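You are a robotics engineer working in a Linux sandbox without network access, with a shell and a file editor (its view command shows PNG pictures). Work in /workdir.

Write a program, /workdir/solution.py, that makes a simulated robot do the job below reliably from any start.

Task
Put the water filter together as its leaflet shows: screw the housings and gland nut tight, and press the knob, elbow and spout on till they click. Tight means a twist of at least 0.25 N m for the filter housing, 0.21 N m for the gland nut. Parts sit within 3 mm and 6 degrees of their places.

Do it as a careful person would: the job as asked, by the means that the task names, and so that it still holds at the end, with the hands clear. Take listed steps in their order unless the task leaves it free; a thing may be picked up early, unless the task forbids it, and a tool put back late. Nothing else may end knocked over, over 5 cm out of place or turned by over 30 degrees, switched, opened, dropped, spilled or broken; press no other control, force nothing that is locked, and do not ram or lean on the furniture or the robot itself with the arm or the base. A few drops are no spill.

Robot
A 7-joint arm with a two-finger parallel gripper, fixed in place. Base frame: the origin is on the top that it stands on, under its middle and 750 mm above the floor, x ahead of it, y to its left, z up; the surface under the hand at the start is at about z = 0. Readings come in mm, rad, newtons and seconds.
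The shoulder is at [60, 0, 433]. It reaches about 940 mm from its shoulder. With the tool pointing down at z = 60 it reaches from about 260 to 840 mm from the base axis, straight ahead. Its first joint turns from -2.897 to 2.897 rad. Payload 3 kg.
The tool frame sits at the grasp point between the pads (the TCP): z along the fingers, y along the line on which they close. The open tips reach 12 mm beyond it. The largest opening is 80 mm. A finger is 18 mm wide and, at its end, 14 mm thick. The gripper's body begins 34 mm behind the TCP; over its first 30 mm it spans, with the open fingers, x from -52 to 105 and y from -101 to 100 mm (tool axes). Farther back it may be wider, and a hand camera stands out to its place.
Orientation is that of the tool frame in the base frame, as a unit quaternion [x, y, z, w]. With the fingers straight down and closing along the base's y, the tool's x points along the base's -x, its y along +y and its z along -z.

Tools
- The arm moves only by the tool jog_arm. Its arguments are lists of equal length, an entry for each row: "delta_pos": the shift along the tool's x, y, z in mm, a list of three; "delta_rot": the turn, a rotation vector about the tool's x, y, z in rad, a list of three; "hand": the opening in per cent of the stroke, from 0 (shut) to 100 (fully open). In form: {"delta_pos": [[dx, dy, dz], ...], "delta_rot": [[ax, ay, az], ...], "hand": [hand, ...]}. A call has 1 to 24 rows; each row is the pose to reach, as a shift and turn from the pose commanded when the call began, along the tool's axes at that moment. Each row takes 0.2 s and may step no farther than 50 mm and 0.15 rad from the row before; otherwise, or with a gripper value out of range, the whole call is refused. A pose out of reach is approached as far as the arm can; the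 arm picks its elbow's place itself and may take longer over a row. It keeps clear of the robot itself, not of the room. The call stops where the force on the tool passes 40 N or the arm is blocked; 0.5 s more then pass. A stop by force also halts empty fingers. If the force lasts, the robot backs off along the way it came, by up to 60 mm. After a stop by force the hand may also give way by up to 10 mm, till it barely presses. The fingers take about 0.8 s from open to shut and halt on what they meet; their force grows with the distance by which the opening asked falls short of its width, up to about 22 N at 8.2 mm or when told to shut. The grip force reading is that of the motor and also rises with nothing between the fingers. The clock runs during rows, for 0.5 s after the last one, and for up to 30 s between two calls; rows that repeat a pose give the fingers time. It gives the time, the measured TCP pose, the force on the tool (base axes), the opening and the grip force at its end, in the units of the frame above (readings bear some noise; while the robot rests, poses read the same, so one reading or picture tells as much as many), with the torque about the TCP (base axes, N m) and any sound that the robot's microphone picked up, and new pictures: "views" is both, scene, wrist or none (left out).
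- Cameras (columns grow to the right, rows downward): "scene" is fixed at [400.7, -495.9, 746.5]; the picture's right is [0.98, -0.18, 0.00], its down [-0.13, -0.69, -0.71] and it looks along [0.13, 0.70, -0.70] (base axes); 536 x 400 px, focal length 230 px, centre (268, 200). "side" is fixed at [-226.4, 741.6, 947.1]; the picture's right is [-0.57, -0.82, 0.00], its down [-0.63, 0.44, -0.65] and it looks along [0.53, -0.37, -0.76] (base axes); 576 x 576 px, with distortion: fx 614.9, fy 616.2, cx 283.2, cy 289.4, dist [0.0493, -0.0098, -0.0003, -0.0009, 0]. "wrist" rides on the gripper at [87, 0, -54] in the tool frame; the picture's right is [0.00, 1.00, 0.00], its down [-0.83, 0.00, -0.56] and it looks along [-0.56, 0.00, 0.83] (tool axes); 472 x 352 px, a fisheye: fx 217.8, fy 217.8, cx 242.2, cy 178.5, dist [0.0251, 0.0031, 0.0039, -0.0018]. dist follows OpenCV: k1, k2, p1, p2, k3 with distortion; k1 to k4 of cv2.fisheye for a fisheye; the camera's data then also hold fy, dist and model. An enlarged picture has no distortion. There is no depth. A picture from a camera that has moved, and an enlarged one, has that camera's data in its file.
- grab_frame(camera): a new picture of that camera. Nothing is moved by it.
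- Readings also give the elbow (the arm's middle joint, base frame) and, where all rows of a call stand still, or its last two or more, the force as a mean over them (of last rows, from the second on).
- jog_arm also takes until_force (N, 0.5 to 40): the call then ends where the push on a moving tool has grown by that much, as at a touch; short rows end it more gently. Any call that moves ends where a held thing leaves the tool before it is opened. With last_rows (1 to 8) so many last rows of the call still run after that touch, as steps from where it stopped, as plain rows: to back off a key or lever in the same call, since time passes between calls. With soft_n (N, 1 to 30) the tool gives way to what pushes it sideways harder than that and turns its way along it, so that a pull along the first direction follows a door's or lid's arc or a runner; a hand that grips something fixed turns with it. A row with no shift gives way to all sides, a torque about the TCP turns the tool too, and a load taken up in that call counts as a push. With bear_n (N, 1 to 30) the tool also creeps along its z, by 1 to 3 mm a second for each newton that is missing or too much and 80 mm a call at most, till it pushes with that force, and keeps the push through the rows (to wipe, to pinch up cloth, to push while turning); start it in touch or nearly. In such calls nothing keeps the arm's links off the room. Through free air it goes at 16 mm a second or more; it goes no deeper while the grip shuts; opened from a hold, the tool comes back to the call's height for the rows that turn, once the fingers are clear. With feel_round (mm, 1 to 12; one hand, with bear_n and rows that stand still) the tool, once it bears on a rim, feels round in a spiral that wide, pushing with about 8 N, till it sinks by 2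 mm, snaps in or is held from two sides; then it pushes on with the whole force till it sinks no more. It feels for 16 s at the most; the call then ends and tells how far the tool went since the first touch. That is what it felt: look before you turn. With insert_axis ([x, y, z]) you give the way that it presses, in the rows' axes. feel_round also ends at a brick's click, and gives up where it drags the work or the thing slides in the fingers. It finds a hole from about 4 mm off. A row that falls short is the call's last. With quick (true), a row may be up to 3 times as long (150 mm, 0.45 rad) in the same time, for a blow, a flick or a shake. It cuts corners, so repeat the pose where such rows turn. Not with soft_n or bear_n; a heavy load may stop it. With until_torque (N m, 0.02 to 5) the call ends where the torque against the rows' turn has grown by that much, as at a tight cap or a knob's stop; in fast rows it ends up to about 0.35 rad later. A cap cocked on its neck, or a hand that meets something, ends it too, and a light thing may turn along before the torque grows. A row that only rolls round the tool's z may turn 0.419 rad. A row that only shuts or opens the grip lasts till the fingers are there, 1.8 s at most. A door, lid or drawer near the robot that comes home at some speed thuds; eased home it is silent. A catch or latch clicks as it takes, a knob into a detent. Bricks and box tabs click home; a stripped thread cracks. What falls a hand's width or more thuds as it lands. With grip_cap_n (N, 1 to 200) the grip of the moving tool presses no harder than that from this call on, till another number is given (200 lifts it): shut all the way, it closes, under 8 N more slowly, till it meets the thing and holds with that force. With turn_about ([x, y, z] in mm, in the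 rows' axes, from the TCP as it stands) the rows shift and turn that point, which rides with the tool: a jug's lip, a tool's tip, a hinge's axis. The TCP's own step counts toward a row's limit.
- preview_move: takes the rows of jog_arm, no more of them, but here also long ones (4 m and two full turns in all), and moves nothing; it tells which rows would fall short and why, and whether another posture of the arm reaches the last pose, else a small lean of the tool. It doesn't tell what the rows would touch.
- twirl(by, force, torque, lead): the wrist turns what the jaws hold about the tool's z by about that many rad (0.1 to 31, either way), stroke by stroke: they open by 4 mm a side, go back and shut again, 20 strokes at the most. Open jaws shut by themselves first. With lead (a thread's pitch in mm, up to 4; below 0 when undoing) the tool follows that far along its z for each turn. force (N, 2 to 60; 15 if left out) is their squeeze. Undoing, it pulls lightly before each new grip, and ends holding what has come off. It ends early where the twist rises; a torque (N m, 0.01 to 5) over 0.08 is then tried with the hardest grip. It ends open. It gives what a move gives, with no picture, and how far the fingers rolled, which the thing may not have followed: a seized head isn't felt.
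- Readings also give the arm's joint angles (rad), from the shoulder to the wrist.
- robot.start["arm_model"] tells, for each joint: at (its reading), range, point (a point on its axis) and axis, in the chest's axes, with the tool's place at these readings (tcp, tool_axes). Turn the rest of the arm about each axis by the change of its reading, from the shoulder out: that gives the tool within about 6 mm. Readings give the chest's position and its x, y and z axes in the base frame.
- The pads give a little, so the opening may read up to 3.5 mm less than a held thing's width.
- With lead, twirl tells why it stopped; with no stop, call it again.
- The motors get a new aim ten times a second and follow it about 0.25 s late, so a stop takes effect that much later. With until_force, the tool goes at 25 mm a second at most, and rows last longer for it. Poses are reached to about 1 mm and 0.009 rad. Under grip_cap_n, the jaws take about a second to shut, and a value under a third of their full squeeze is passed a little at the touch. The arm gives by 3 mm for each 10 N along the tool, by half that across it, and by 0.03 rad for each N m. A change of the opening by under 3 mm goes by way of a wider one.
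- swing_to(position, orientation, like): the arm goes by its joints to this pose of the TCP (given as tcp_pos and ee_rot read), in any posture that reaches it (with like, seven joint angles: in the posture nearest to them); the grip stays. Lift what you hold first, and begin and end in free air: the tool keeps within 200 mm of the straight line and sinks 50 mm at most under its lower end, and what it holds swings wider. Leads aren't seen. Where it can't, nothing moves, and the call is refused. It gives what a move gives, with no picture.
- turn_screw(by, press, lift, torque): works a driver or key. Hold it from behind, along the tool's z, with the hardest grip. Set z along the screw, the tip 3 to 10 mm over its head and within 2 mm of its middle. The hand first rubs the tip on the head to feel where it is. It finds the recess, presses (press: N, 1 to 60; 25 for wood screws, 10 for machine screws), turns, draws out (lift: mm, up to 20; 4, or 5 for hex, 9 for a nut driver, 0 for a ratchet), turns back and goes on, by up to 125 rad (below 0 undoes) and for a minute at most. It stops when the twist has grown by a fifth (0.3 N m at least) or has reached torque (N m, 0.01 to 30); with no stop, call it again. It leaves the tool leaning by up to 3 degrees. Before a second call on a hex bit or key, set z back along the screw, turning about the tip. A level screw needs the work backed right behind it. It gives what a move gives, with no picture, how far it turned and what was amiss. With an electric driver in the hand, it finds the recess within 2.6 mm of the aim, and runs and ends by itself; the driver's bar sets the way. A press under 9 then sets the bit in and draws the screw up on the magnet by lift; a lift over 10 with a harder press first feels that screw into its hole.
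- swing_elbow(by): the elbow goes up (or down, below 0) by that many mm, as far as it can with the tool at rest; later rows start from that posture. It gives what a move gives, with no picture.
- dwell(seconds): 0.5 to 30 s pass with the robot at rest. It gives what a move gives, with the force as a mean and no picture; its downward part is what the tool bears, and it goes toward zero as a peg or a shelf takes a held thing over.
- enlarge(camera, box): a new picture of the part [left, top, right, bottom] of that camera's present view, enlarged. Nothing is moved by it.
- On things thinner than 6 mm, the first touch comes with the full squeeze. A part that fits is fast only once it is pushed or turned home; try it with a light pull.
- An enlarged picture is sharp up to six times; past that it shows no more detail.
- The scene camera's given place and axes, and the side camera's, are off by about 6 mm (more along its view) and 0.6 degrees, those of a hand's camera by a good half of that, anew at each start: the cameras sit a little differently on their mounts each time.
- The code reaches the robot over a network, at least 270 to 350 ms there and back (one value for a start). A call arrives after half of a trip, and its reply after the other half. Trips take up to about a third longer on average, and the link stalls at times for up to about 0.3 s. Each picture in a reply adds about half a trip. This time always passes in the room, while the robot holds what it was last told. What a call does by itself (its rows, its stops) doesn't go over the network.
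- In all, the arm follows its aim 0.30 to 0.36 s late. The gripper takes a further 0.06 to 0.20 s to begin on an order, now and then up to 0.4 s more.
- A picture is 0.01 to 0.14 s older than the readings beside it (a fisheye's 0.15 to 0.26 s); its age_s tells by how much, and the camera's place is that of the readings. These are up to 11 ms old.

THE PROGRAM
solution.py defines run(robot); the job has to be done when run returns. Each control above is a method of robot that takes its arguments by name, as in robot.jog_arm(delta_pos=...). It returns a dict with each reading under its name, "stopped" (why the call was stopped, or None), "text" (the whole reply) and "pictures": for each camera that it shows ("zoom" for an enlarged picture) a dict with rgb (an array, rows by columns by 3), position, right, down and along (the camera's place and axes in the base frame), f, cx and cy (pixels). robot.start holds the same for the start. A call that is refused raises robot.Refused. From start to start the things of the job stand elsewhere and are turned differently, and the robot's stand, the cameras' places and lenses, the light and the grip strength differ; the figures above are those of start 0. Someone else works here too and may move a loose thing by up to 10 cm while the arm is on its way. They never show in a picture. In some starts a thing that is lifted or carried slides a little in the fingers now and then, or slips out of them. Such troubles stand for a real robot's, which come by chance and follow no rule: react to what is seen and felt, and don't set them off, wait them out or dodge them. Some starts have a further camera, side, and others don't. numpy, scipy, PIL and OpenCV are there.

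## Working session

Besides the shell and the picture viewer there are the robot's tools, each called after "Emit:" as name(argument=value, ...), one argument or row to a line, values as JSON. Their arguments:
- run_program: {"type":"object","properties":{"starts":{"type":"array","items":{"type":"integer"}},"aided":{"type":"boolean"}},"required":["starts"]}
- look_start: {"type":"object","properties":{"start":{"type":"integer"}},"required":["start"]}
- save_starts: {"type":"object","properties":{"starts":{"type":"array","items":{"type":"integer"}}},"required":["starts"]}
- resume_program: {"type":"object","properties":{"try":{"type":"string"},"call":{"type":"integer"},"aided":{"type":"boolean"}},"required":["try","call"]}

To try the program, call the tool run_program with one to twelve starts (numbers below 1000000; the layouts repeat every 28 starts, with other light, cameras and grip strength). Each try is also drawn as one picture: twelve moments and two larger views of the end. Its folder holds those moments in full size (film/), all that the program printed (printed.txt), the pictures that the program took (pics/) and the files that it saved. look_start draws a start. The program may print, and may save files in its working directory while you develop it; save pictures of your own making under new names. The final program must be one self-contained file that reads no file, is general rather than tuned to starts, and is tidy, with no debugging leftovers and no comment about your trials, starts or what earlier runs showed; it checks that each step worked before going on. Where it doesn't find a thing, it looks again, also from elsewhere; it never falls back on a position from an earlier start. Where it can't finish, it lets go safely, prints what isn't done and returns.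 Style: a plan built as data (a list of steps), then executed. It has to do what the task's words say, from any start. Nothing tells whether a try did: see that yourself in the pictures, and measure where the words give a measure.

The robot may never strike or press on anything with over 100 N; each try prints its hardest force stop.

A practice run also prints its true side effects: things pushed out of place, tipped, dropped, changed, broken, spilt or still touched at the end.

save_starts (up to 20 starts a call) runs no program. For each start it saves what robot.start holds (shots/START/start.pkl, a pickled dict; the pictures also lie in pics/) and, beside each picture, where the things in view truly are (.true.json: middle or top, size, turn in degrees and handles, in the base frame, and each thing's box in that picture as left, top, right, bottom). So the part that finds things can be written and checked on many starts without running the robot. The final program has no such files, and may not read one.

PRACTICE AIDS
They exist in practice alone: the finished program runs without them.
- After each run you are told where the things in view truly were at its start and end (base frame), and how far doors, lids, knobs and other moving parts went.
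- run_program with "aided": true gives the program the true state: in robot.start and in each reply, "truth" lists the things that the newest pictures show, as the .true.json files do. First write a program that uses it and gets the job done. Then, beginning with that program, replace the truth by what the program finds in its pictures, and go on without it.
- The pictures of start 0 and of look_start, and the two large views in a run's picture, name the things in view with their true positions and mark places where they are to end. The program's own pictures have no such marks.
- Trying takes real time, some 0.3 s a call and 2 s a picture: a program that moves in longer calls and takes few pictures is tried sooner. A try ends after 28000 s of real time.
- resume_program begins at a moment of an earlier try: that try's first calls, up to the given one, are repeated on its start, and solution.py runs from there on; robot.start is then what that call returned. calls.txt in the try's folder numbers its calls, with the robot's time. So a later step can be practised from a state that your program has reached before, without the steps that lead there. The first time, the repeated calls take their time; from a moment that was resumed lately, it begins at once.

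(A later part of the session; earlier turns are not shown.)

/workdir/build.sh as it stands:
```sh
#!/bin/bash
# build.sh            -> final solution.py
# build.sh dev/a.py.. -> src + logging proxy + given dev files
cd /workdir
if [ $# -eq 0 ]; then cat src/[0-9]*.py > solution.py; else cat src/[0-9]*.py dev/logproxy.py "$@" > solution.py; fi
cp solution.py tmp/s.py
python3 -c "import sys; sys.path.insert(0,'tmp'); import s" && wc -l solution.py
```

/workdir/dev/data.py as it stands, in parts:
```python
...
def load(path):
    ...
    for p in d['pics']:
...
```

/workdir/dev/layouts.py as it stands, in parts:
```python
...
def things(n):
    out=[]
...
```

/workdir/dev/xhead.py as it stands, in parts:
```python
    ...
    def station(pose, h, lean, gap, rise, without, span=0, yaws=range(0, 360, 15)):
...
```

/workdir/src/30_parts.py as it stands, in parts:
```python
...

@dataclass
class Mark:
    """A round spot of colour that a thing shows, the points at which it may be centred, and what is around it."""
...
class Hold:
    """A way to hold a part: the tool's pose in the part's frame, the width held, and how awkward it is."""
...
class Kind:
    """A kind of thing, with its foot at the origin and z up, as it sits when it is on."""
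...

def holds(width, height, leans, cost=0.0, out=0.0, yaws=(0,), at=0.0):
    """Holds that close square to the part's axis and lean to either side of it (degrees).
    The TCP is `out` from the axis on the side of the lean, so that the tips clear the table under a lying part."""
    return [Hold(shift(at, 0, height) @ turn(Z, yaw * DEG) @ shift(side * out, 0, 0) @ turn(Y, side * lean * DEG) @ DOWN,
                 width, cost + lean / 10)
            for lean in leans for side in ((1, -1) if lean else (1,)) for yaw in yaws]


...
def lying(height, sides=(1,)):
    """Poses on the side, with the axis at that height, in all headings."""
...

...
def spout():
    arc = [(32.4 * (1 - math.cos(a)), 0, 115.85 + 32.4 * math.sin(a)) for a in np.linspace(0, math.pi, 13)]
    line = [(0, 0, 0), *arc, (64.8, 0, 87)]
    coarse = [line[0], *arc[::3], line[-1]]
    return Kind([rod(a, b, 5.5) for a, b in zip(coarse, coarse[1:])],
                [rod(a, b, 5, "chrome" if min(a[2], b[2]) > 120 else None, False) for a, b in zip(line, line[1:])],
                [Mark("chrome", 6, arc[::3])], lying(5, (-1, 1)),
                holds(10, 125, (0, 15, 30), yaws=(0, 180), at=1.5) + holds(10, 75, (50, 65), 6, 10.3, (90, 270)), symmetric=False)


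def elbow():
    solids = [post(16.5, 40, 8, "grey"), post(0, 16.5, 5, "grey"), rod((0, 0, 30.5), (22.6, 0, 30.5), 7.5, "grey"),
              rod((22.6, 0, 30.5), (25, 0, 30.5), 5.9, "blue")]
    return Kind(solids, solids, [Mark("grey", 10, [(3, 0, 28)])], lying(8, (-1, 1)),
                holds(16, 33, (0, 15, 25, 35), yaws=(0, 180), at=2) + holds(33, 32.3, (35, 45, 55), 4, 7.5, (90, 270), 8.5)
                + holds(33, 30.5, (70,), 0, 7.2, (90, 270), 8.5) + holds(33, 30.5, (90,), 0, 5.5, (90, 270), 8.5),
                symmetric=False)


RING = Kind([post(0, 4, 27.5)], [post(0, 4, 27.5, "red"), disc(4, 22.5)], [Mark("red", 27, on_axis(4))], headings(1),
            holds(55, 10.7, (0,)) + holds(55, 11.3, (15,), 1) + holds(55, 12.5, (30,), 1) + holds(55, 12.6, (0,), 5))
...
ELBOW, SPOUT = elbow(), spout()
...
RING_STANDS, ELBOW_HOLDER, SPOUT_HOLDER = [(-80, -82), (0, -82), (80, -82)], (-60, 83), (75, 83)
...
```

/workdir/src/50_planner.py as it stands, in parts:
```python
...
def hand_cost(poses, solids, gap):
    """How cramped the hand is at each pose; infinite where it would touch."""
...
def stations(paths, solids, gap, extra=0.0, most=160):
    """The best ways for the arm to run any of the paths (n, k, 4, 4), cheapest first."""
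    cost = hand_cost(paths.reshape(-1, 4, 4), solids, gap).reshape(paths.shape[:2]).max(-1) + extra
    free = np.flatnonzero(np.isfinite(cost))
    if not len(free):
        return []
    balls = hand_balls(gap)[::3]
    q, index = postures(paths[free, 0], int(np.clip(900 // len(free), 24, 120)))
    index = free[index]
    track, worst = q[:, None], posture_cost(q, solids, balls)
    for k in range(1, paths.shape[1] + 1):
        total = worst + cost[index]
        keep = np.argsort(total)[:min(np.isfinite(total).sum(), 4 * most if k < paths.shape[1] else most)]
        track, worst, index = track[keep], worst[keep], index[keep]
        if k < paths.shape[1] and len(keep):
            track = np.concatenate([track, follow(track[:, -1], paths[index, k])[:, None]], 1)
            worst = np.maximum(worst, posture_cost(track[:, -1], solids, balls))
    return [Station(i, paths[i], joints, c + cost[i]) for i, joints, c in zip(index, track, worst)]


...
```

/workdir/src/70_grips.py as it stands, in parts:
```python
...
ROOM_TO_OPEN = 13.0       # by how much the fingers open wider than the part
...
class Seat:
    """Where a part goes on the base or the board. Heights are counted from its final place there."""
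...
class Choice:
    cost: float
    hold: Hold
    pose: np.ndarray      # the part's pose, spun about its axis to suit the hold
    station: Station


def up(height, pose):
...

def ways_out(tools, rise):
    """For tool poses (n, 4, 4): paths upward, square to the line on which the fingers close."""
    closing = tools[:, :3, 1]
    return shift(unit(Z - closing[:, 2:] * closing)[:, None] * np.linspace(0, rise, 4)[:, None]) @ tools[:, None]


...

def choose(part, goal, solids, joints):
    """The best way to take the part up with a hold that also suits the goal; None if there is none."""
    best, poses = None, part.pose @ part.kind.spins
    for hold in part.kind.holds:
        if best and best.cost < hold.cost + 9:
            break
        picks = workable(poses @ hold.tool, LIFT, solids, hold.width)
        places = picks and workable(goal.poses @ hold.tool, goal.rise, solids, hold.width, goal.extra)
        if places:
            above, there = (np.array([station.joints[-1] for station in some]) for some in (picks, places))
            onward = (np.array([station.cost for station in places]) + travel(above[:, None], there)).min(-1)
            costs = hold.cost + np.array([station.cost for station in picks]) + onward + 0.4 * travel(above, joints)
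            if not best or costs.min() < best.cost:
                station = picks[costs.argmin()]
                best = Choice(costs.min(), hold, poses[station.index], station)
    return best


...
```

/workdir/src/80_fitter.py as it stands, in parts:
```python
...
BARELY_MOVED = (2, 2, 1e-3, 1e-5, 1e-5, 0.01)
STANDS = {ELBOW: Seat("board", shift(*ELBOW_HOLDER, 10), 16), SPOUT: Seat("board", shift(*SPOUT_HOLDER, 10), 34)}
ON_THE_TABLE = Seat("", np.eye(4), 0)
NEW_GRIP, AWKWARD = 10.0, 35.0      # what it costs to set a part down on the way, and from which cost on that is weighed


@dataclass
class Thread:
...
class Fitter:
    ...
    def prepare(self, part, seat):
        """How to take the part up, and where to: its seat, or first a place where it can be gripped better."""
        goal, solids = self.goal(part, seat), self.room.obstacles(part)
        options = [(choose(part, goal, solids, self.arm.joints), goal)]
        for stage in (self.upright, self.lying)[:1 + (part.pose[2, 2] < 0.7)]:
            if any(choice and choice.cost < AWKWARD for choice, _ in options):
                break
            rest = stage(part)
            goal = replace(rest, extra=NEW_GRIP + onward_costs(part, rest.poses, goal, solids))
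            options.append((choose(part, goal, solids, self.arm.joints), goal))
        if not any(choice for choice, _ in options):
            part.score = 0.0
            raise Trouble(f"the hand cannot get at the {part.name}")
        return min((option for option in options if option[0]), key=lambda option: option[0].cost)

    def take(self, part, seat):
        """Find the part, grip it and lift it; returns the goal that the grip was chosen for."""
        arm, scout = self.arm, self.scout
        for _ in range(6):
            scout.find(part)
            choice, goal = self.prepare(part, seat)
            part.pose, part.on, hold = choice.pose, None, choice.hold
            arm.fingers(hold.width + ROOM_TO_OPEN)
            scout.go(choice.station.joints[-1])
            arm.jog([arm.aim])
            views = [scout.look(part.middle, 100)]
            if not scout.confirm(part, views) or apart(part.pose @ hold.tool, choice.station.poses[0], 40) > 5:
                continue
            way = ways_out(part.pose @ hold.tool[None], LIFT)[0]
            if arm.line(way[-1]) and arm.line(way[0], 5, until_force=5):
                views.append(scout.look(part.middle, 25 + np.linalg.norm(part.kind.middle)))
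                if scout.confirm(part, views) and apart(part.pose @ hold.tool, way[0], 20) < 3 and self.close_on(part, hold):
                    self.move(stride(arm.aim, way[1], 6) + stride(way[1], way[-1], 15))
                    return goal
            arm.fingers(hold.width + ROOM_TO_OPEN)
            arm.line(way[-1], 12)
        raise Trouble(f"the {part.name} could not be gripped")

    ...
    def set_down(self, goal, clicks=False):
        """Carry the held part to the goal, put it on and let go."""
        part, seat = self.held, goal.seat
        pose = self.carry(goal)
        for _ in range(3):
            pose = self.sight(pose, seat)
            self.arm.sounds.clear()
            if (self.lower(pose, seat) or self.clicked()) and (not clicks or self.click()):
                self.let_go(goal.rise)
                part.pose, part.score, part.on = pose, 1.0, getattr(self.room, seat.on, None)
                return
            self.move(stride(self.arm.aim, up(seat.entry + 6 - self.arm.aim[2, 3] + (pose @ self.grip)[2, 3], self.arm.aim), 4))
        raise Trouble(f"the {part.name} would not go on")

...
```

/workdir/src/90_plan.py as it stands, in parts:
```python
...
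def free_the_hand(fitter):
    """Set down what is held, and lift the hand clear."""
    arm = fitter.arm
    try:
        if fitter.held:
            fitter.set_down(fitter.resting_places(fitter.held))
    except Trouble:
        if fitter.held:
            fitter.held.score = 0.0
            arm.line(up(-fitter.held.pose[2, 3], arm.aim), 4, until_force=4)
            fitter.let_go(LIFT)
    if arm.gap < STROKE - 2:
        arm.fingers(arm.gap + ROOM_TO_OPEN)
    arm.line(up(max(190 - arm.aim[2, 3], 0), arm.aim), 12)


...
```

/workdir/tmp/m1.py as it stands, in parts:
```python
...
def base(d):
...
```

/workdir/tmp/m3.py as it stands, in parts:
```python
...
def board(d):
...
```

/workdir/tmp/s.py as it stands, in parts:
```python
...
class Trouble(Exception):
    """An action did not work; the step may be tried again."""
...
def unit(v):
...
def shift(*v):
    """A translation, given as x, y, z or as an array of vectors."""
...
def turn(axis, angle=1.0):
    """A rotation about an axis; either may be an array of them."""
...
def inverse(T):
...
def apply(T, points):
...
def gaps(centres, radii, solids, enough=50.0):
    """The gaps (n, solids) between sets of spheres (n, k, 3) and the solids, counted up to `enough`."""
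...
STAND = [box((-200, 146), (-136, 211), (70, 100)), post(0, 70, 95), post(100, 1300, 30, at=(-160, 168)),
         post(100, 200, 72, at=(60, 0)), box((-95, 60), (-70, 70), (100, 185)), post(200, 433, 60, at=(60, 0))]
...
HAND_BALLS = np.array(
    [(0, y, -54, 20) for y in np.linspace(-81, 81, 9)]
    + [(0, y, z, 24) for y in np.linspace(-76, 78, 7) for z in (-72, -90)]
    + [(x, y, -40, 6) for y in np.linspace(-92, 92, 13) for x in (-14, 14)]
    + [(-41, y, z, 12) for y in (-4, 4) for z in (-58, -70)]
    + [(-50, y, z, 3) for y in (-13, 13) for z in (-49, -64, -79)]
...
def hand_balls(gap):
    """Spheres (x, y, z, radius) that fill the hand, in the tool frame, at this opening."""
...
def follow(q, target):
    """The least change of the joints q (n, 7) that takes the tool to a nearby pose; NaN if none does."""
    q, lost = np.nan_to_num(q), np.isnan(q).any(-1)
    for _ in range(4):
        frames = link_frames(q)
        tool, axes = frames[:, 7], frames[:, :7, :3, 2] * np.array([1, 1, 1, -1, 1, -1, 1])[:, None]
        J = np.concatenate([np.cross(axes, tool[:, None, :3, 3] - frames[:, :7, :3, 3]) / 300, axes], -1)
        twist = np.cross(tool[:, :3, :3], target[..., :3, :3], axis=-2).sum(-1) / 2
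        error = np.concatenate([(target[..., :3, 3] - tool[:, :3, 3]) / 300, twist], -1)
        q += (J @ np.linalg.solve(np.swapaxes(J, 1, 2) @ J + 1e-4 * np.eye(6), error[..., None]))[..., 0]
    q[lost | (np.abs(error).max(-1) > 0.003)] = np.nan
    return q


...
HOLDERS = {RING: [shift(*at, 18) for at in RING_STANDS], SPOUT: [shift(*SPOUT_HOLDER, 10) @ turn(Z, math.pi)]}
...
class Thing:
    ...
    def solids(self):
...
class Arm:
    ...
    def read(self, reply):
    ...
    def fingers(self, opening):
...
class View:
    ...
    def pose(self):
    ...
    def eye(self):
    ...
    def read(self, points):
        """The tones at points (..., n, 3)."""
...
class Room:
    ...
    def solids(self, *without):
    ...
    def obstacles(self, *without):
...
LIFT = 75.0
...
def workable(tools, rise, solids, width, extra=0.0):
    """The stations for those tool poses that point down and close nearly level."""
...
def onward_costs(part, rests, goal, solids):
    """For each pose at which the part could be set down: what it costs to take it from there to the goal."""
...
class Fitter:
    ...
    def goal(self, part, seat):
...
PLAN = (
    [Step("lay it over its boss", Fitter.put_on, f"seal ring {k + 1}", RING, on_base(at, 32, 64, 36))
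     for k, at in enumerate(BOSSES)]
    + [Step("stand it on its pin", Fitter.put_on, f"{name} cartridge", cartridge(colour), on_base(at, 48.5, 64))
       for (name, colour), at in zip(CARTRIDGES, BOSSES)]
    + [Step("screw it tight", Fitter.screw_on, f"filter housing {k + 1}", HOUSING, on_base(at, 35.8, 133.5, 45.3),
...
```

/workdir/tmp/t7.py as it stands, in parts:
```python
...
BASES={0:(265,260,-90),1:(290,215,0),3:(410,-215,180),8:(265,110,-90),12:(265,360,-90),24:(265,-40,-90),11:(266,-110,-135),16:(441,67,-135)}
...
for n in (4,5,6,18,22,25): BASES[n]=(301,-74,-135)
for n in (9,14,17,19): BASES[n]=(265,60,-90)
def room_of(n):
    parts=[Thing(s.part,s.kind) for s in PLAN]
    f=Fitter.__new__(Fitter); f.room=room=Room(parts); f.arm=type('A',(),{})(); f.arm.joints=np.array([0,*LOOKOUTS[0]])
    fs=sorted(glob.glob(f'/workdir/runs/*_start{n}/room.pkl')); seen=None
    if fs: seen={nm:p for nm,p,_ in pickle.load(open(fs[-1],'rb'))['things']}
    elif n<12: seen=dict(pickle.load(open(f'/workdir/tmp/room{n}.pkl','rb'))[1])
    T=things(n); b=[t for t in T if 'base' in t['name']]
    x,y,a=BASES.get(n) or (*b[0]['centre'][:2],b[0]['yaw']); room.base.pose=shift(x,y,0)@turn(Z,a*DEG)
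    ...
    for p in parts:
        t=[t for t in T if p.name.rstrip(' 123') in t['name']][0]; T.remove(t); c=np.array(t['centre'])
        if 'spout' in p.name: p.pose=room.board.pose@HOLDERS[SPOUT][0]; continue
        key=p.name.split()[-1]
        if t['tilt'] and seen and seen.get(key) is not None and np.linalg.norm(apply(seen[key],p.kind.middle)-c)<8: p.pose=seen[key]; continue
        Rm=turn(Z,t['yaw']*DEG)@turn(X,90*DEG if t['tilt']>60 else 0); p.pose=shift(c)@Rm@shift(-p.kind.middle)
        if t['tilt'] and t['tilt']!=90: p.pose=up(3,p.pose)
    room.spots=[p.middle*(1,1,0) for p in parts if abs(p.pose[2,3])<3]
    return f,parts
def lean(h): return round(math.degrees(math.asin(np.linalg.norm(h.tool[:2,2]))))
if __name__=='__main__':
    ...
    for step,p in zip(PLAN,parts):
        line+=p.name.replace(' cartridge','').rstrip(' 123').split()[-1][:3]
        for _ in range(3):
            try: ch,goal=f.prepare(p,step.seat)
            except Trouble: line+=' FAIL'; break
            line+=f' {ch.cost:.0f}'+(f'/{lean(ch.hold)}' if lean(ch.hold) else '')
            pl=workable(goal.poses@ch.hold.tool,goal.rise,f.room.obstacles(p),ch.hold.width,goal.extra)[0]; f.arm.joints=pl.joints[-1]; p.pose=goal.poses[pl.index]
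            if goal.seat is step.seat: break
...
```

```bash
cd /workdir && cat > tmp/t8.py <<'EOF'
import sys; sys.path.insert(0,'/workdir/tmp'); sys.path.insert(0,'/workdir/dev')
from t7 import *
def upto(n,name):
    f,parts=room_of(n)
    for step,p in zip(PLAN,parts):
        if name in p.name: return f,step,p
        p.pose=f.room.base.pose@step.seat.pose
if __name__=='__main__':
  for n in map(int,sys.argv[2:]):
    f,step,p=upto(n,sys.argv[1]); solids=f.room.obstacles(p); goal=f.goal(p,step.seat)
    names=['table','wall']+[t.name for t in f.room.things if t is not p for _ in t.solids()]+['plate','ped']
    t=[t for t in things(n) if sys.argv[1] in t['name']][0]
    print(n,p.pose[:3].round(2).tolist(), t['centre'],t['tilt'])
    for h in p.kind.holds:
        tools=p.pose@p.kind.spins@h.tool
        ok=(tools[:,2,2]<-.35)&(abs(tools[:,2,1])<.6)
        if not ok.any(): continue
        tools=tools[ok]
        a=workable(tools,LIFT,solids,h.width); b=hand_balls(h.width+13); nb=len(HAND_BALLS); c=apply(tools,b[:,:3])
        g1=gaps(c[:,:nb],b[:nb,3],solids+STAND[:2]); g2=gaps(c[:,nb:],b[nb:,3],solids+STAND[:2]); k=np.argmax(np.minimum(g1.min(-1)-3,g2.min(-1)))
        if g1[k].min()<-8 and not a: continue
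        print('  ',lean(h),h.tool[:3,3].round(1),'z',tools[k,2,2].round(2),'body',g1[k].min().round(1),(names+['-'])[g1[k].argmin()],'tips',g2[k].min().round(1),(names+['-'])[g2[k].argmin()],f'{a[0].cost:.1f}' if a else '-')
EOF
python3 tmp/t8.py elbow 0 1 4 5 8 10 13 14; python3 tmp/t8.py nut 0; python3 tmp/t8.py knob 16
```

```text
0 [[-0.79, -0.0, -0.62, 396.99], [0.62, -0.0, -0.79, -51.18], [-0.0, -1.0, 0.0, 18.0]] [378.0, -60.0, 18.0] 90
   35 [ 8.5 -7.5 32.3] z -0.57 body -0.4 board tips 2.2 board -
   45 [ 8.5 -7.5 32.3] z -0.71 body 4.2 swivel spout tips 1.7 board -
   55 [ 8.5 -7.5 32.3] z -0.82 body -0.4 board tips 1.5 board -
   55 [ 8.5 -7.5 32.3] z -0.82 body -0.1 swivel spout tips 1.5 board -
1 [[0.23, -0.23, 0.95, 731.51], [-0.97, -0.06, 0.22, 151.61], [0.01, -0.97, -0.23, 21.1]] [750.0, 148.0, 11.0] 104
   70 [ 8.5 -7.2 30.5] z -0.83 body 7.8 table tips 6.9 table -
   70 [ 8.5 -7.2 30.5] z -0.83 body 31.1 table tips 6.9 table -
   45 [ 8.5 -7.5 32.3] z -0.52 body 0.7 table tips 7.7 table -
   90 [ 8.5 -5.5 30.5] z -0.97 body 44.1 table tips 6.1 table 2.3
   90 [ 8.5 -5.5 30.5] z -0.97 body 44.7 board tips 6.1 table 2.3
   55 [ 8.5 -7.5 32.3] z -0.66 body 12.8 table tips 7.0 table -
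4 [[0.45, -0.24, 0.86, 95.57], [-0.7, 0.5, 0.51, -493.35], [-0.55, -0.83, 0.06, 18.31]] [115.0, -488.0, 13.0] 86
   70 [ 8.5 -7.2 30.5] z -0.8 body -6.8 table tips -9.4 table -
   70 [ 8.5 -7.2 30.5] z -0.8 body -6.8 table tips -9.4 table -
   90 [ 8.5 -5.5 30.5] z -0.83 body -4.6 table tips -9.9 table -
   90 [ 8.5 -5.5 30.5] z -0.83 body -4.6 table tips -9.9 table -
5 [[0.29, -0.02, 0.96, 178.09], [-0.95, 0.12, 0.29, -304.42], [-0.12, -0.99, 0.01, 21.41]] [196.0, -305.0, 18.0] 90
   70 [ 8.5 -7.2 30.5] z -0.94 body 19.2 filter base tips 0.3 board -
   70 [ 8.5 -7.2 30.5] z -0.94 body 19.2 filter base tips 0.3 board -
   35 [ 8.5 -7.5 32.3] z -0.58 body -3.5 filter base tips 0.7 board -
   45 [ 8.5 -7.5 32.3] z -0.71 body -6.3 table tips 0.3 board -
   45 [ 8.5 -7.5 32.3] z -0.71 body 2.4 filter base tips 0.3 board -
   90 [ 8.5 -5.5 30.5] z -0.99 body 30.4 filter base tips 0.3 board -
   90 [ 8.5 -5.5 30.5] z -0.99 body 30.4 filter base tips 0.3 board -
   55 [ 8.5 -7.5 32.3] z -0.82 body 9.0 filter base tips 0.1 board -
   55 [ 8.5 -7.5 32.3] z -0.82 body 9.0 filter base tips 0.1 board -
8 [[-1.0, -0.0, -0.0, 386.54], [0.0, 0.0, -1.0, 107.41], [0.0, -1.0, -0.0, 8.0]] [378.0, 87.0, 8.0] 90
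   90 [ 8.5 -5.5 30.5] z -1.0 body -6.6 filter housing 3 tips 1.8 table -
   90 [ 8.5 -5.5 30.5] z -1.0 body -6.6 filter housing 3 tips 1.8 table -
10 [[0.9, -0.39, -0.18, -83.6], [0.12, -0.16, 0.98, -517.04], [-0.41, -0.9, -0.1, 18.53]] [-79.0, -492.0, 12.0] 90
   90 [ 8.5 -5.5 30.5] z -0.9 body -2.4 board tips -9.0 table -
   90 [ 8.5 -5.5 30.5] z -0.9 body -2.4 board tips -9.0 table -
13 [[-0.47, 0.0, -0.88, 79.04], [0.88, 0.0, -0.47, -375.29], [0.0, -1.0, -0.0, 18.0]] [58.0, -377.0, 18.0] 90
   35 [ 8.5 -7.5 32.3] z -0.57 body -0.4 board tips 2.2 board -
   45 [ 8.5 -7.5 32.3] z -0.71 body -1.4 swivel spout tips 1.7 board -
   90 [ 8.5 -5.5 30.5] z -1.0 body -6.3 swivel spout tips 1.8 board -
   90 [ 8.5 -5.5 30.5] z -1.0 body -7.5 swivel spout tips 1.8 board -
   55 [ 8.5 -7.5 32.3] z -0.82 body -0.4 board tips 1.5 board -
   55 [ 8.5 -7.5 32.3] z -0.82 body 1.2 swivel spout tips 1.5 board -
14 [[0.01, -0.0, 1.0, 275.37], [-1.0, 0.0, 0.01, -217.04], [-0.0, -1.0, -0.0, 18.0]] [295.0, -226.0, 18.0] 90
   70 [ 8.5 -7.2 30.5] z -0.94 body 10.4 swivel spout tips -5.7 board -
   90 [ 8.5 -5.5 30.5] z -1.0 body 26.6 filter base tips -5.8 board -
   90 [ 8.5 -5.5 30.5] z -1.0 body 26.4 swivel spout tips -5.8 board -
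0 [[0.22, -0.97, 0.0, 90.0], [0.97, 0.22, 0.0, -143.0], [0.0, 0.0, 1.0, 0.0]] [90.0, -143.0, 7.0] 0
   20 [ 0.  0. 15.] z -0.94 body -6.2 plate tips 1.5 table -
   30 [ 0.  0. 15.] z -0.87 body 3.7 plate tips 1.1 table -
   42 [ 0.  0. 15.] z -0.74 body 8.2 plate tips 1.1 table -
   50 [ 0.  0. 15.] z -0.64 body 5.2 table tips 1.4 table -
   60 [ 0.  0. 15.] z -0.5 body -6.8 table tips 2.1 table -
   50 [ 0.  0. 10.] z -0.64 body 0.2 table tips -3.6 table -
16 [[1.0, 0.02, 0.04, 175.31], [-0.01, 0.95, -0.31, -316.43], [-0.04, 0.31, 0.95, 4.29]] [174.0, -320.0, 14.0] 86
   0 [ 0.   0.  15.5] z -0.95 body 7.2 swivel spout tips -1.3 table -
   16 [ 0.   0.  15.5] z -0.97 body 5.0 swivel spout tips -1.0 table -
   16 [ 0.   0.  15.5] z -0.97 body 5.4 swivel spout tips -1.0 table -
   30 [ 0.   0.  15.5] z -0.94 body 5.7 swivel spout tips -0.9 table -
   30 [ 0.   0.  15.5] z -0.94 body 5.7 swivel spout tips -0.9 table -
   45 [ 1.5  0.  12. ] z -0.86 body 8.1 swivel spout tips -3.9 board -
   45 [-1.5  0.  12. ] z -0.86 body 3.0 board tips -3.9 board -
   60 [ 1.5  0.  12. ] z -0.71 body 5.4 board tips -3.8 board -
```

```bash
cd /workdir && cat > /tmp/sub.py <<'EOF'
def sub(path,a,b,count=1):
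    s=open(path).read(); assert a in s,(path,a); open(path,'w').write(s.replace(a,b,count))
def cut(path,a,b,new):
    s=open(path).read(); i=s.index(a); j=s.index(b,i) if b else len(s); open(path,'w').write(s[:i]+new+s[j:])
EOF
cp /tmp/sub.py dev/sub.py && python3 - <<'EOF'
import sys; sys.path.insert(0,'dev')
from sub import *
P='src/30_parts.py'
sub(P,"yaws=(0,), at=0.0):","yaws=(0,), frame=np.eye(4)):")
sub(P,'''"""Holds that close square to the part's axis and lean''','''"""Holds that close square to the z axis of a frame of the part, and lean''')
sub(P,"Hold(shift(at, 0, height) @ turn(Z","Hold(frame @ shift(0, 0, height) @ turn(Z")
sub(P,"yaws=(0, 180), at=1.5)","yaws=(0, 180), frame=shift(1.5, 0, 0))")
cut(P,'    return Kind(solids, solids, [Mark("grey", 10','RING = Kind','''    over_all, level = shift(8.5, 0, 0), turn(Y, math.pi / 2)
    upright = holds(16, 33, (0, 15, 25, 35), yaws=(0, 180), frame=shift(2, 0, 0))
    slanting = holds(33, 32.3, (35, 45, 55), 4, 7.3, (90, 270), over_all)
    flat = [hold for width, height, cost, frame in ((33, 30.5, 0, over_all), (40, 0, 0, shift(0, 0, 20) @ level),
                                                    (10, 6, 2, np.eye(4)), (15, 18.5, 2, shift(0, 0, 30.5) @ level))
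            for leans, out, more in (((90,), 5.2, 0), ((90,), 8.2, 4), ((65, 115), 7.2, 3))
            for hold in holds(width, height, leans, cost + more, out, (90, 270), frame)]
    return Kind(solids, solids, [Mark("grey", 10, [(3, 0, 28)])], lying(8, (-1, 1)), upright + slanting + flat, symmetric=False)


''')
P='src/50_planner.py'
sub(P,'''    cost = hand_cost(paths.reshape(-1, 4, 4), solids, gap).reshape(paths.shape[:2]).max(-1) + extra
    free = np.flatnonzero(np.isfinite(cost))
    if not len(free):
        return []
''','''    cost = np.zeros(len(paths)) + extra
    for poses in (paths[:, :1], paths):
        free = np.flatnonzero(np.isfinite(cost))
        if len(free):
            cost[free] += hand_cost(poses[free].reshape(-1, 4, 4), solids, gap).reshape(len(free), -1).max(-1) / 2
    free = np.flatnonzero(np.isfinite(cost))
    if not len(free):
        return []
''')
P='src/70_grips.py'
cut(P,'def ways_out','def choose(','''def ways_out(tools, rise, slant=0.0):
    """For tool poses (n, 4, 4): paths upward, square to the line on which the fingers close, or back along the fingers."""
    closing = tools[:, :3, 1]
    direction = unit((1 - slant) * (Z - closing[:, 2:] * closing) - slant * tools[:, :3, 2])
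    return shift(direction[:, None] * np.linspace(0, rise, 4)[:, None]) @ tools[:, None]


def workable(tools, rise, solids, width, extra=0.0, slant=0.0):
    """The stations for those tool poses that point down and close nearly level."""
    slope = np.abs(tools[:, 2, 1])
    extra = extra + np.where((slope < 0.6) & (tools[:, 2, 2] < -0.35), 15 * slope, np.inf)
    return stations(ways_out(tools, rise, slant), solids, width + ROOM_TO_OPEN, extra)


''')
sub(P,'''        picks = workable(poses @ hold.tool, LIFT, solids, hold.width)
''','''        picks = workable(poses @ hold.tool, LIFT, solids, hold.width)
        if not picks and (part.kind not in STANDS or part.pose[2, 2] < 0.7):
            picks = workable(poses @ hold.tool, LIFT, solids, hold.width, 2.0, slant=1.0)
''')
sub(P,'''@dataclass
class Goal:''','''STANDS = {ELBOW: Seat("board", shift(*ELBOW_HOLDER, 10), 16), SPOUT: Seat("board", shift(*SPOUT_HOLDER, 10), 34)}
ON_THE_TABLE = Seat("", np.eye(4), 0)


@dataclass
class Goal:''')
P='src/80_fitter.py'
cut(P,'STANDS = {','NEW_GRIP','')
sub(P,"way = ways_out(part.pose @ hold.tool[None], LIFT)[0]","way = part.pose @ hold.tool @ inverse(choice.station.poses[0]) @ choice.station.poses")
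sub('src/90_plan.py','fitter.resting_places(','fitter.upright(')
sub('tmp/t7.py',"for n in (9,14,17,19)","for n in (23,26): BASES[n]=None\nfor n in (9,14,17,19)")
sub('tmp/t7.py',"if t['tilt'] and seen and","if t['tilt'] and abs(c[2]%10-8)>.6 and 'knob' not in key and seen and")
sub('tmp/t7.py',"if t['tilt'] and t['tilt']!=90:","if t['tilt'] and abs(t['tilt']-90)>4:")
EOF
python3 - <<'EOF'
import sys; sys.path.insert(0,'/workdir/dev')
from layouts import *
for n in (23,25,26,27):
    print(n,[(t['name'][:8],t['centre'][:2],t['yaw']) for t in things(n) if any(k in t['name'] for k in ('base','leaf','board'))])
for n in (0,2,4,9,8,24,12):
    print(n,[(t['name'][:8],t['centre'][:2],t['yaw']) for t in things(n) if any(k in t['name'] for k in ('base','leaf','board'))])
EOF
```

```text
23 [('water fi', [395.0, -372.0], -136.0), ('filter p', [23.0, -405.0], -135.0)]
25 [('water fi', [504.0, -277.0], -134.0), ('filter b', [301.0, -74.0], -135.0)]
26 [('filter p', [23.0, -405.0], -135.0)]
27 [('water fi', [407.0, -357.0], -136.0), ('filter b', [230.0, -145.0], -135.0)]
0 [('water fi', [538.0, 275.0], -90.0), ('filter b', [265.0, 260.0], -90.0)]
2 [('water fi', [444.0, -365.0], -137.0), ('filter p', [23.0, -405.0], -135.0)]
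4 [('water fi', [568.0, -215.0], -131.0), ('filter b', [301.0, -74.0], -135.0)]
9 [('water fi', [552.0, 64.0], -89.0), ('filter p', [293.0, -275.0], -84.0)]
8 [('water fi', [540.0, 81.0], -90.0), ('filter b', [265.0, 110.0], -90.0)]
24 [('water fi', [545.0, 68.0], -87.0), ('filter b', [265.0, -40.0], -90.0)]
12 [('filter p', [308.0, 39.0], -91.0), ('water fi', [549.0, 423.0], -97.0)]
```

```bash
cd /workdir && sed -i 's/for n in (23,26): BASES\[n\]=None/for n in (23,26): BASES[n]=(230,-145,-135)/' tmp/t7.py && ./build.sh && (python3 tmp/t7.py $(seq 0 2 27) > tmp/o1 & python3 tmp/t7.py $(seq 1 2 27) > tmp/o2; wait; sort -n tmp/o1 tmp/o2 | sed 's/rin.*spi/spi/')
```

```text
1610 solution.py
0: spi 8 nut 19/42 [0.45/36 9] kno 16/30 elb 51/45> 8/25 spo 9  9s
1: spi 5 nut 10/12 [1.0/20 4] kno 8 elb FAIL spo 6  5s
2: spi 8 nut 9 [1.0/36 5] kno 8 elb FAIL spo 8  6s
3: spi 7 nut 9/12 [1.0/12 7] kno 8 elb 63/90> 24/65 spo 7  9s
4: spi 9 nut 13/30 [0.25/36 7] kno 10 elb FAIL spo 10  7s
5: spi 9 nut 13/30 [0.25/36 7] kno 11/16 elb 33/65 spo 10  5s
6: spi 9 nut 17/42 [0.25/36 7] kno 11/16 elb 28/65 spo 10  5s
7: spi 8 nut 10 [1.0/36 5] kno 10 elb FAIL spo 8  7s
8: spi 8 nut 11 [0.45/36 9] kno 9 elb FAIL spo 8/15  6s
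9: spi 8 nut 10 [0.45/36 8] kno 10/16 elb FAIL spo 10  7s
10: spi 8 nut 17/20 [1.0/36 5] kno 7 elb 76/90> 39/45> 13/25 spo 8  14s
11: spi 9/16 nut 10/12 [0.7/36 9] kno 9 elb 28/65 spo 9  5s
12: spi 8 nut 9 [0.45/36 8] kno 9 elb 62/90> 26/65 spo 7  8s
13: spi 9/16 nut 10 [1.0/36 5] kno 8 elb FAIL spo 8  6s
14: spi 8 nut 12 [0.45/36 8] kno 10 elb FAIL spo 9  6s
15: spi 9 nut 10/12 [1.0/36 6] kno 11/30 elb 37/65 spo 9  8s
16: spi 6 nut 7 [1.0/20 5] kno 21/45 elb 38/65 spo 8  5s
17: spi 9 nut 10 [0.45/36 8] kno 8 elb 66/90> 43/45> 9/25 spo 9  12s
18: spi 10 nut 13/30 [0.25/36 7] kno 8 elb FAIL spo 10  6s
19: spi 7 nut 12/12 [0.45/36 8] kno 10/16 elb FAIL spo 9  7s
20: spi 9/16 nut 10 [1.0/36 6] kno 7 elb 29/65 spo 9  5s
21: spi 9 nut 10/12 [1.0/36 5] kno 9/16 elb FAIL spo 9  6s
22: spi 9 nut 14 [0.25/36 8] kno 10 elb 66/90> 25/65 spo 10  7s
23: spi 8 nut 10 [1.0/36 5] kno 13/30 elb FAIL spo 8  6s
24: spi 60/90> 18/45 nut 8 [1.0/28 4] kno 7 elb FAIL spo 8  7s
25: spi 12/30 nut 20/42 [0.25/36 7] kno 9 elb FAIL spo 10  6s
26: spi 8 nut 10 [1.0/36 5] kno 7 elb FAIL spo 8  6s
27: spi 8 nut 10 [1.0/36 5] kno 10 elb 29/65 spo 9  4s
```

```bash
cd /workdir && cat > tmp/t9.py <<'EOF'
import sys; sys.path.insert(0,'/workdir/tmp'); sys.path.insert(0,'/workdir/dev')
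from t8 import *
for n in map(int,sys.argv[2:]):
    f,step,p=upto(n,sys.argv[1]); solids=f.room.obstacles(p); goal=f.goal(p,step.seat)
    picks=[(lean(h),h.width,round(a[0].cost)) for h in p.kind.holds for a in [workable(p.pose@p.kind.spins@h.tool,LIFT,solids,h.width) or workable(p.pose@p.kind.spins@h.tool,LIFT,solids,h.width,slant=1.)] if a]
    r1=f.upright(p); c1=onward_costs(p,r1.poses,goal,solids); g1=replace(r1,extra=c1); r2=f.lying(p); c2=onward_costs(p,r2.poses,g1,solids)
    print(n,p.pose[:3,3].round(),'picks',len(picks),picks[:4],'upright',np.isfinite(c1).sum(),c1.min().round(),'lying',np.isfinite(c2).sum(),c2.min().round(), 'sides',np.isfinite(c2[r2.poses[:,2,1]>0]).sum(),np.isfinite(c2[r2.poses[:,2,1]<0]).sum(),p.pose[2,1].round(1))
EOF
python3 tmp/t9.py elbow 1 2 4 7 8 9 13 14 18 19 21 23 24 25 26
```

```text
1 [732. 152.  21.] picks 18 [(90, 33, 2), (90, 33, 2), (90, 40, 9), (90, 40, 9)] upright 0 inf lying 0 inf sides 0 0 -1.0
2 [ 213. -463.    8.] picks 2 [(90, 33, 5), (90, 33, 3)] upright 8 7.0 lying 55 25.0 sides 0 55 1.0
4 [  96. -493.   18.] picks 0 [] upright 10 7.0 lying 103 21.0 sides 47 56 -0.8
7 [ -99. -540.    8.] picks 20 [(90, 33, 5), (90, 33, 5), (55, 33, 10), (65, 33, 4)] upright 7 7.0 lying 33 27.0 sides 0 33 1.0
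8 [370. 107.   8.] picks 4 [(90, 40, 6), (90, 40, 4), (90, 15, 9), (90, 40, 4)] upright 9 7.0 lying 47 24.0 sides 0 47 1.0
9 [ 480. -271.    8.] picks 14 [(90, 33, 2), (90, 40, 4), (90, 40, 4), (90, 10, 3)] upright 7 7.0 lying 45 24.0 sides 0 45 1.0
13 [  72. -360.   18.] picks 6 [(90, 15, 4), (65, 33, 3), (65, 33, 7), (90, 15, 3)] upright 5 7.0 lying 0 inf sides 0 0 1.0
14 [ 275. -234.   18.] picks 17 [(90, 40, 3), (90, 40, 3), (90, 40, 3), (90, 10, 3)] upright 9 7.0 lying 37 24.0 sides 0 37 1.0
18 [-109. -365.    8.] picks 15 [(90, 33, 2), (90, 33, 2), (55, 33, 8), (65, 33, 3)] upright 8 7.0 lying 43 26.0 sides 0 43 1.0
19 [ 215. -445.    8.] picks 34 [(45, 33, 7), (90, 33, 2), (90, 33, 2), (90, 40, 2)] upright 7 7.0 lying 45 25.0 sides 0 45 1.0
21 [ -43. -484.   18.] picks 0 [] upright 8 7.0 lying 84 25.0 sides 42 42 -1.0
23 [ -12. -422.   18.] picks 8 [(90, 40, 2), (90, 40, 3), (90, 40, 3), (90, 15, 2)] upright 5 7.0 lying 0 inf sides 0 0 1.0
24 [ 264. -558.    8.] picks 6 [(90, 10, 4), (90, 10, 4), (90, 10, 3), (90, 10, 2)] upright 9 8.0 lying 28 23.0 sides 0 28 1.0
25 [  84. -495.    8.] picks 6 [(90, 15, 3), (90, 15, 3), (90, 15, 3), (90, 15, 3)] upright 8 7.0 lying 40 25.0 sides 0 40 1.0
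26 [ 233. -279.    8.] picks 5 [(90, 10, 19), (90, 10, 5), (90, 10, 16), (90, 10, 3)] upright 8 7.0 lying 39 27.0 sides 0 39 1.0
```

```bash
cd /workdir && python3 - <<'EOF'
import sys; sys.path.insert(0,'dev')
from sub import *
P='src/80_fitter.py'
cut(P,'        goal, solids = self.goal(part, seat), self.room.obstacles(part)','    def take(','''        goals, solids = [self.goal(part, seat)], self.room.obstacles(part)
        choices = [choose(part, goals[0], solids, self.arm.joints)]
        for stage in [self.upright] * (1 + (part.kind in STANDS)) + [self.lying] * int(part.pose[2, 2] < 0.7):
            if any(choice and choice.cost < AWKWARD + NEW_GRIP * len(goals) for choice in choices):
                break
            rest = stage(part)
            onward = np.min([onward_costs(part, rest.poses, goal, solids) for goal in goals], axis=0)
            goals.append(replace(rest, extra=NEW_GRIP + onward))
            choices.append(choose(part, goals[-1], solids, self.arm.joints))
        if not any(choices):
            part.score = 0.0
            raise Trouble(f"the hand cannot get at the {part.name}")
        return min(filter(None, choices), key=lambda choice: choice.cost)

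''')
sub(P,'NEW_GRIP, AWKWARD = 10.0, 35.0','NEW_GRIP, AWKWARD = 10.0, 20.0')
sub(P,'''            choice, goal = self.prepare(part, seat)
''','''            choice = self.prepare(part, seat)
''')
sub(P,"                    return goal\n","                    return choice.goal\n")
P='src/70_grips.py'
sub(P,"    station: Station\n","    station: Station\n    goal: Goal\n")
sub(P,"poses[station.index], station)","poses[station.index], station, goal)")
sub('tmp/t7.py',"ch,goal=f.prepare(p,step.seat)","ch=f.prepare(p,step.seat); goal=ch.goal")
sub('tmp/t7.py',"for _ in range(3):","for _ in range(4):")
sub('tmp/t7.py',"        line+=p.name","        if ONLY and ONLY not in p.name: p.pose=f.room.base.pose@step.seat.pose; continue\n        line+=p.name")
sub('tmp/t7.py',"def lean(h)","import os; ONLY=os.environ.get('ONLY')\ndef lean(h)")
sub('tmp/t7.py',"f.arm.joints=pl.joints[-1]; p.pose=goal.poses[pl.index]","f.arm.joints=pl.joints[-1]; p.pose=goal.poses[pl.index]; line+=f'w{ch.hold.width:.0f}'*('elb' in p.name)")
sub('tmp/t7.py',"if 'spout' in p.name: p.pose=room.board.pose@HOLDERS[SPOUT][0]; continue","if 'spout' in p.name: p.pose=room.board.pose@HOLDERS[SPOUT][0]; continue")
sub('tmp/t7.py',"        if ONLY and ONLY not in p.name: p.pose=f.room.base.pose@step.seat.pose; continue","        if ONLY and ONLY not in p.name:\n            if 'spout' not in p.name: p.pose=f.room.base.pose@step.seat.pose\n            continue")
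EOF
./build.sh && export ONLY=elbow && (python3 tmp/t7.py $(seq 0 2 27) > tmp/o1 & python3 tmp/t7.py $(seq 1 2 27) > tmp/o2; wait; sort -n tmp/o1 tmp/o2 | sed 's/rin.*spi/spi/')
```

```text
1612 solution.py
0: elb 50/90w40> 25/65w33  9s
1: elb FAIL  1s
2: elb 51/90w33> 27/65w33  8s
3: elb 49/90w40> 25/65w33  11s
4: elb FAIL  8s
5: elb 33/65w33  1s
6: elb 27/65w33  1s
7: elb 52/90w15> 28/65w33  11s
8: elb 74/90w40> 49/65w33> 23w16> 10/25w16  15s
9: elb 80/90w33> 58/45w33> 33/35w33> 12/25w16  24s
10: elb 76/90w40> 39/45w33> 13/25w16  10s
11: elb 27/65w33  0s
12: elb 50/90w33> 26/65w33  11s
13: elb 53/90w15> 27/65w33  7s
14: elb 76/90w40> 53/45w33> 12/25w16  22s
15: elb 37/65w33  2s
16: elb 38/65w33  1s
17: elb 66/90w40> 43/45w33> 9/25w16  15s
18: elb 49/90w33> 26/65w33  9s
19: elb 63/45w33> 25/25w16> 11/25w16  14s
20: elb 29/65w33  1s
21: elb FAIL  7s
22: elb 54/90w15> 25/65w33  8s
23: elb 49/90w40> 27/65w33  7s
24: elb 75/90w10> 51/65w33> 24w16> 12/25w16  21s
25: elb 51/90w15> 25/65w33  8s
26: elb 53/90w10> 28/65w33  8s
27: elb 29/65w33  0s
```

```bash
cd /workdir && ls runs/028_start12 runs/028_start12/pics | head -30; df -h /workdir | tail -1; du -sh runs; python3 - <<'EOF'
import pickle
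d=pickle.load(open('/workdir/runs/028_start12/room.pkl','rb'))
for t in d['truth']: print(t)
EOF
head -c 1500 runs/028_start12/calls.txt; cat runs/028_start12/pics/$(ls runs/028_start12/pics | grep json | sed -n 5p)
```

```text
runs/028_start12:
calls.txt
film
film.png
out.txt
pics
printed.txt
room.pkl
solution.py

runs/028_start12/pics:
000_scene.json
000_scene.png
000_side.json
000_side.png
000_wrist.json
000_wrist.png
006_zoom.json
006_zoom.png
008_zoom.json
008_zoom.png
010_zoom.json
010_zoom.png
011_zoom.json
011_zoom.png
014_zoom.json
014_zoom.png
015_zoom.json
015_zoom.png
017_zoom.json
/dev/vda        252G  2.4G   79G   3% /
928M	runs
{'name': 'seal ring', 'centre': [227.0, 121.0, 20.0], 'size': [55.0, 55.0, 4.0], 'yaw': -91.0, 'tilt': 0, 'foot_top_z': [18.0, 22.0]}
{'name': 'white cartridge', 'centre': [363.0, 490.0, 43.0], 'size': [35.0, 33.0, 85.0], 'yaw': 5.0, 'tilt': 0, 'foot_top_z': [0.0, 85.0]}
{'name': 'seal ring', 'centre': [225.0, 41.0, 20.0], 'size': [55.0, 55.0, 4.0], 'yaw': -91.0, 'tilt': 0, 'foot_top_z': [18.0, 22.0]}
{'name': 'black cartridge', 'centre': [10.0, 481.0, 43.0], 'size': [35.0, 33.0, 85.0], 'yaw': 140.0, 'tilt': 0, 'foot_top_z': [0.0, 85.0]}
{'name': 'seal ring', 'centre': [224.0, -39.0, 20.0], 'size': [55.0, 55.0, 4.0], 'yaw': -91.0, 'tilt': 0, 'foot_top_z': [18.0, 22.0]}
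{'name': 'orange cartridge', 'centre': [163.0, 708.0, 43.0], 'size': [35.0, 33.0, 85.0], 'yaw': 89.0, 'tilt': 0, 'foot_top_z': [0.0, 85.0]}
{'name': 'valve spindle', 'centre': [410.0, -113.0, 22.0], 'size': [14.0, 14.0, 44.0], 'yaw': -118.0, 'tilt': 0, 'foot_top_z': [0.0, 44.0]}
{'name': 'filter housing', 'centre': [189.0, 798.0, 60.0], 'size': [56.0, 56.0, 120.0], 'yaw': 76.0, 'tilt': 0, 'foot_top_z': [0.0, 120.0]}
{'name': 'filter housing', 'centre': [376.0, 714.0, 60.0], 'size': [56.0, 56.0, 120.0], 'yaw': -127.0, 'tilt': 0, 'foot_top_z': [0.0, 120.0]}
{'name': 'filter housing', 'centre': [107.0, 502.0, 60.0], 'size': [56.0, 56.0, 120.0], 'yaw': -71.0, 'tilt': 0, 'foot_top_z': [0.0, 120.0]}
{'name': 'gland nut', 'centre': [340.0, -116.0, 7.0], 'size': [31.0, 31.0, 14.0], 'yaw': -111.0, 'tilt': 0, 'foot_top_z': [0.0, 14.0]}
{'name': 'valve knob', 'centre': [480.0, 114.0, 10.0], 'size': [28.0, 28.0, 19.0], 'yaw': -85.0, 'tilt': 0, 'foot_top_z': [0.0, 19.0]}
{'name': 'swivel spout', 'centre': [389.0, -4.0, 86.0], 'size': [12.0, 76.0, 153.0], 'yaw': 179.0, 'tilt': 1, 'foot_top_z': [9.0, 163.0]}
{'name': 'inlet elbow', 'centre': [257.0, -126.0, 8.0], 'size': [33.0, 16.0, 40.0], 'yaw': -95.0, 'tilt': 90, 'foot_top_z': [-1.0, 16.0]}
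1 1.8 s jog_arm
2 7.4 s swing_to
3 9.9 s swing_to
4 12.6 s swing_to
5 12.9 s enlarge
6 13.5 s enlarge
7 15.5 s swing_to
8 15.9 s enlarge
9 16.6 s enlarge
10 18.6 s swing_to
11 19.0 s enlarge
12 19.5 s enlarge
13 21.5 s swing_to
14 21.9 s enlarge
15 22.4 s enlarge
16 24.4 s swing_to
17 24.8 s enlarge
18 25.3 s enlarge
19 27.4 s swing_to
20 27.8 s enlarge
21 28.4 s enlarge
22 30.4 s swing_to
23 30.8 s enlarge
24 31.3 s enlarge
25 33.3 s swing_to
26 33.7 s enlarge
27 34.3 s enlarge
28 36.4 s swing_to
29 36.7 s enlarge
30 37.2 s enlarge
31 39.3 s swing_to
32 39.6 s enlarge
33 40.1 s enlarge
34 48.4 s swing_to
35 50.6 s swing_to
36 53.7 s swing_to
37 56.2 s swing_to
38 58.0 s swing_to
39 60.1 s jog_arm
40 60.5 s enlarge
41 64.9 s swing_to
42 67.5 s swing_to
43 69.6 s jog_arm
44 70.0 s enlarge
45 71.6 s swing_to
46 73.8 s swing_to
47 75.0 s jog_arm
48 75.3 s enlarge
49 77.9 s swing_to
50 79.2 s jog_arm
51 79.5 s enlarge
52 103.8 s swing_to
53 106.5 s swing_to
54 106.8 s enlarge
55 107.4 s enlarge
56 109.4 s swing_to
57 109.8 s enlarge
58 110.3 s enlarge
59 112.2 s swing_to
60 112.6 s enlarge
61 113.1 s enlarge
62 115.1 s swing_to
63 115.5 s enlarge
64 116.0 s enlarge
65 118.0 s swing_to
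66 118.5 s enlarge
67 119.1 s enlarge
68 121.1 s swing_to
69 121.6 s enlarge
70 122.1 s enlarge
71 124.1 s swing_to
72 124.4 s enlarge
73 125.0 s enlarge
74 127.0 s swing_to
75 127.3 s enlarge
76 127.9 s enlarge
77 129.8 s swing_to
78 130.2 s enlarge
79 130.8 s enlarge
80 132.9 s swing_to
81 133.2 s{"position": [-26.6, 490.5, 549.9], "right": [0.9854, 0.1702, 0.0004], "down": [0.1649, -0.9559, 0.2432], "along": [0.0418, -0.2395, -0.97], "f": 549.5, "cx": 236.5, "cy": 212.9, "age_s": 0.202}
```

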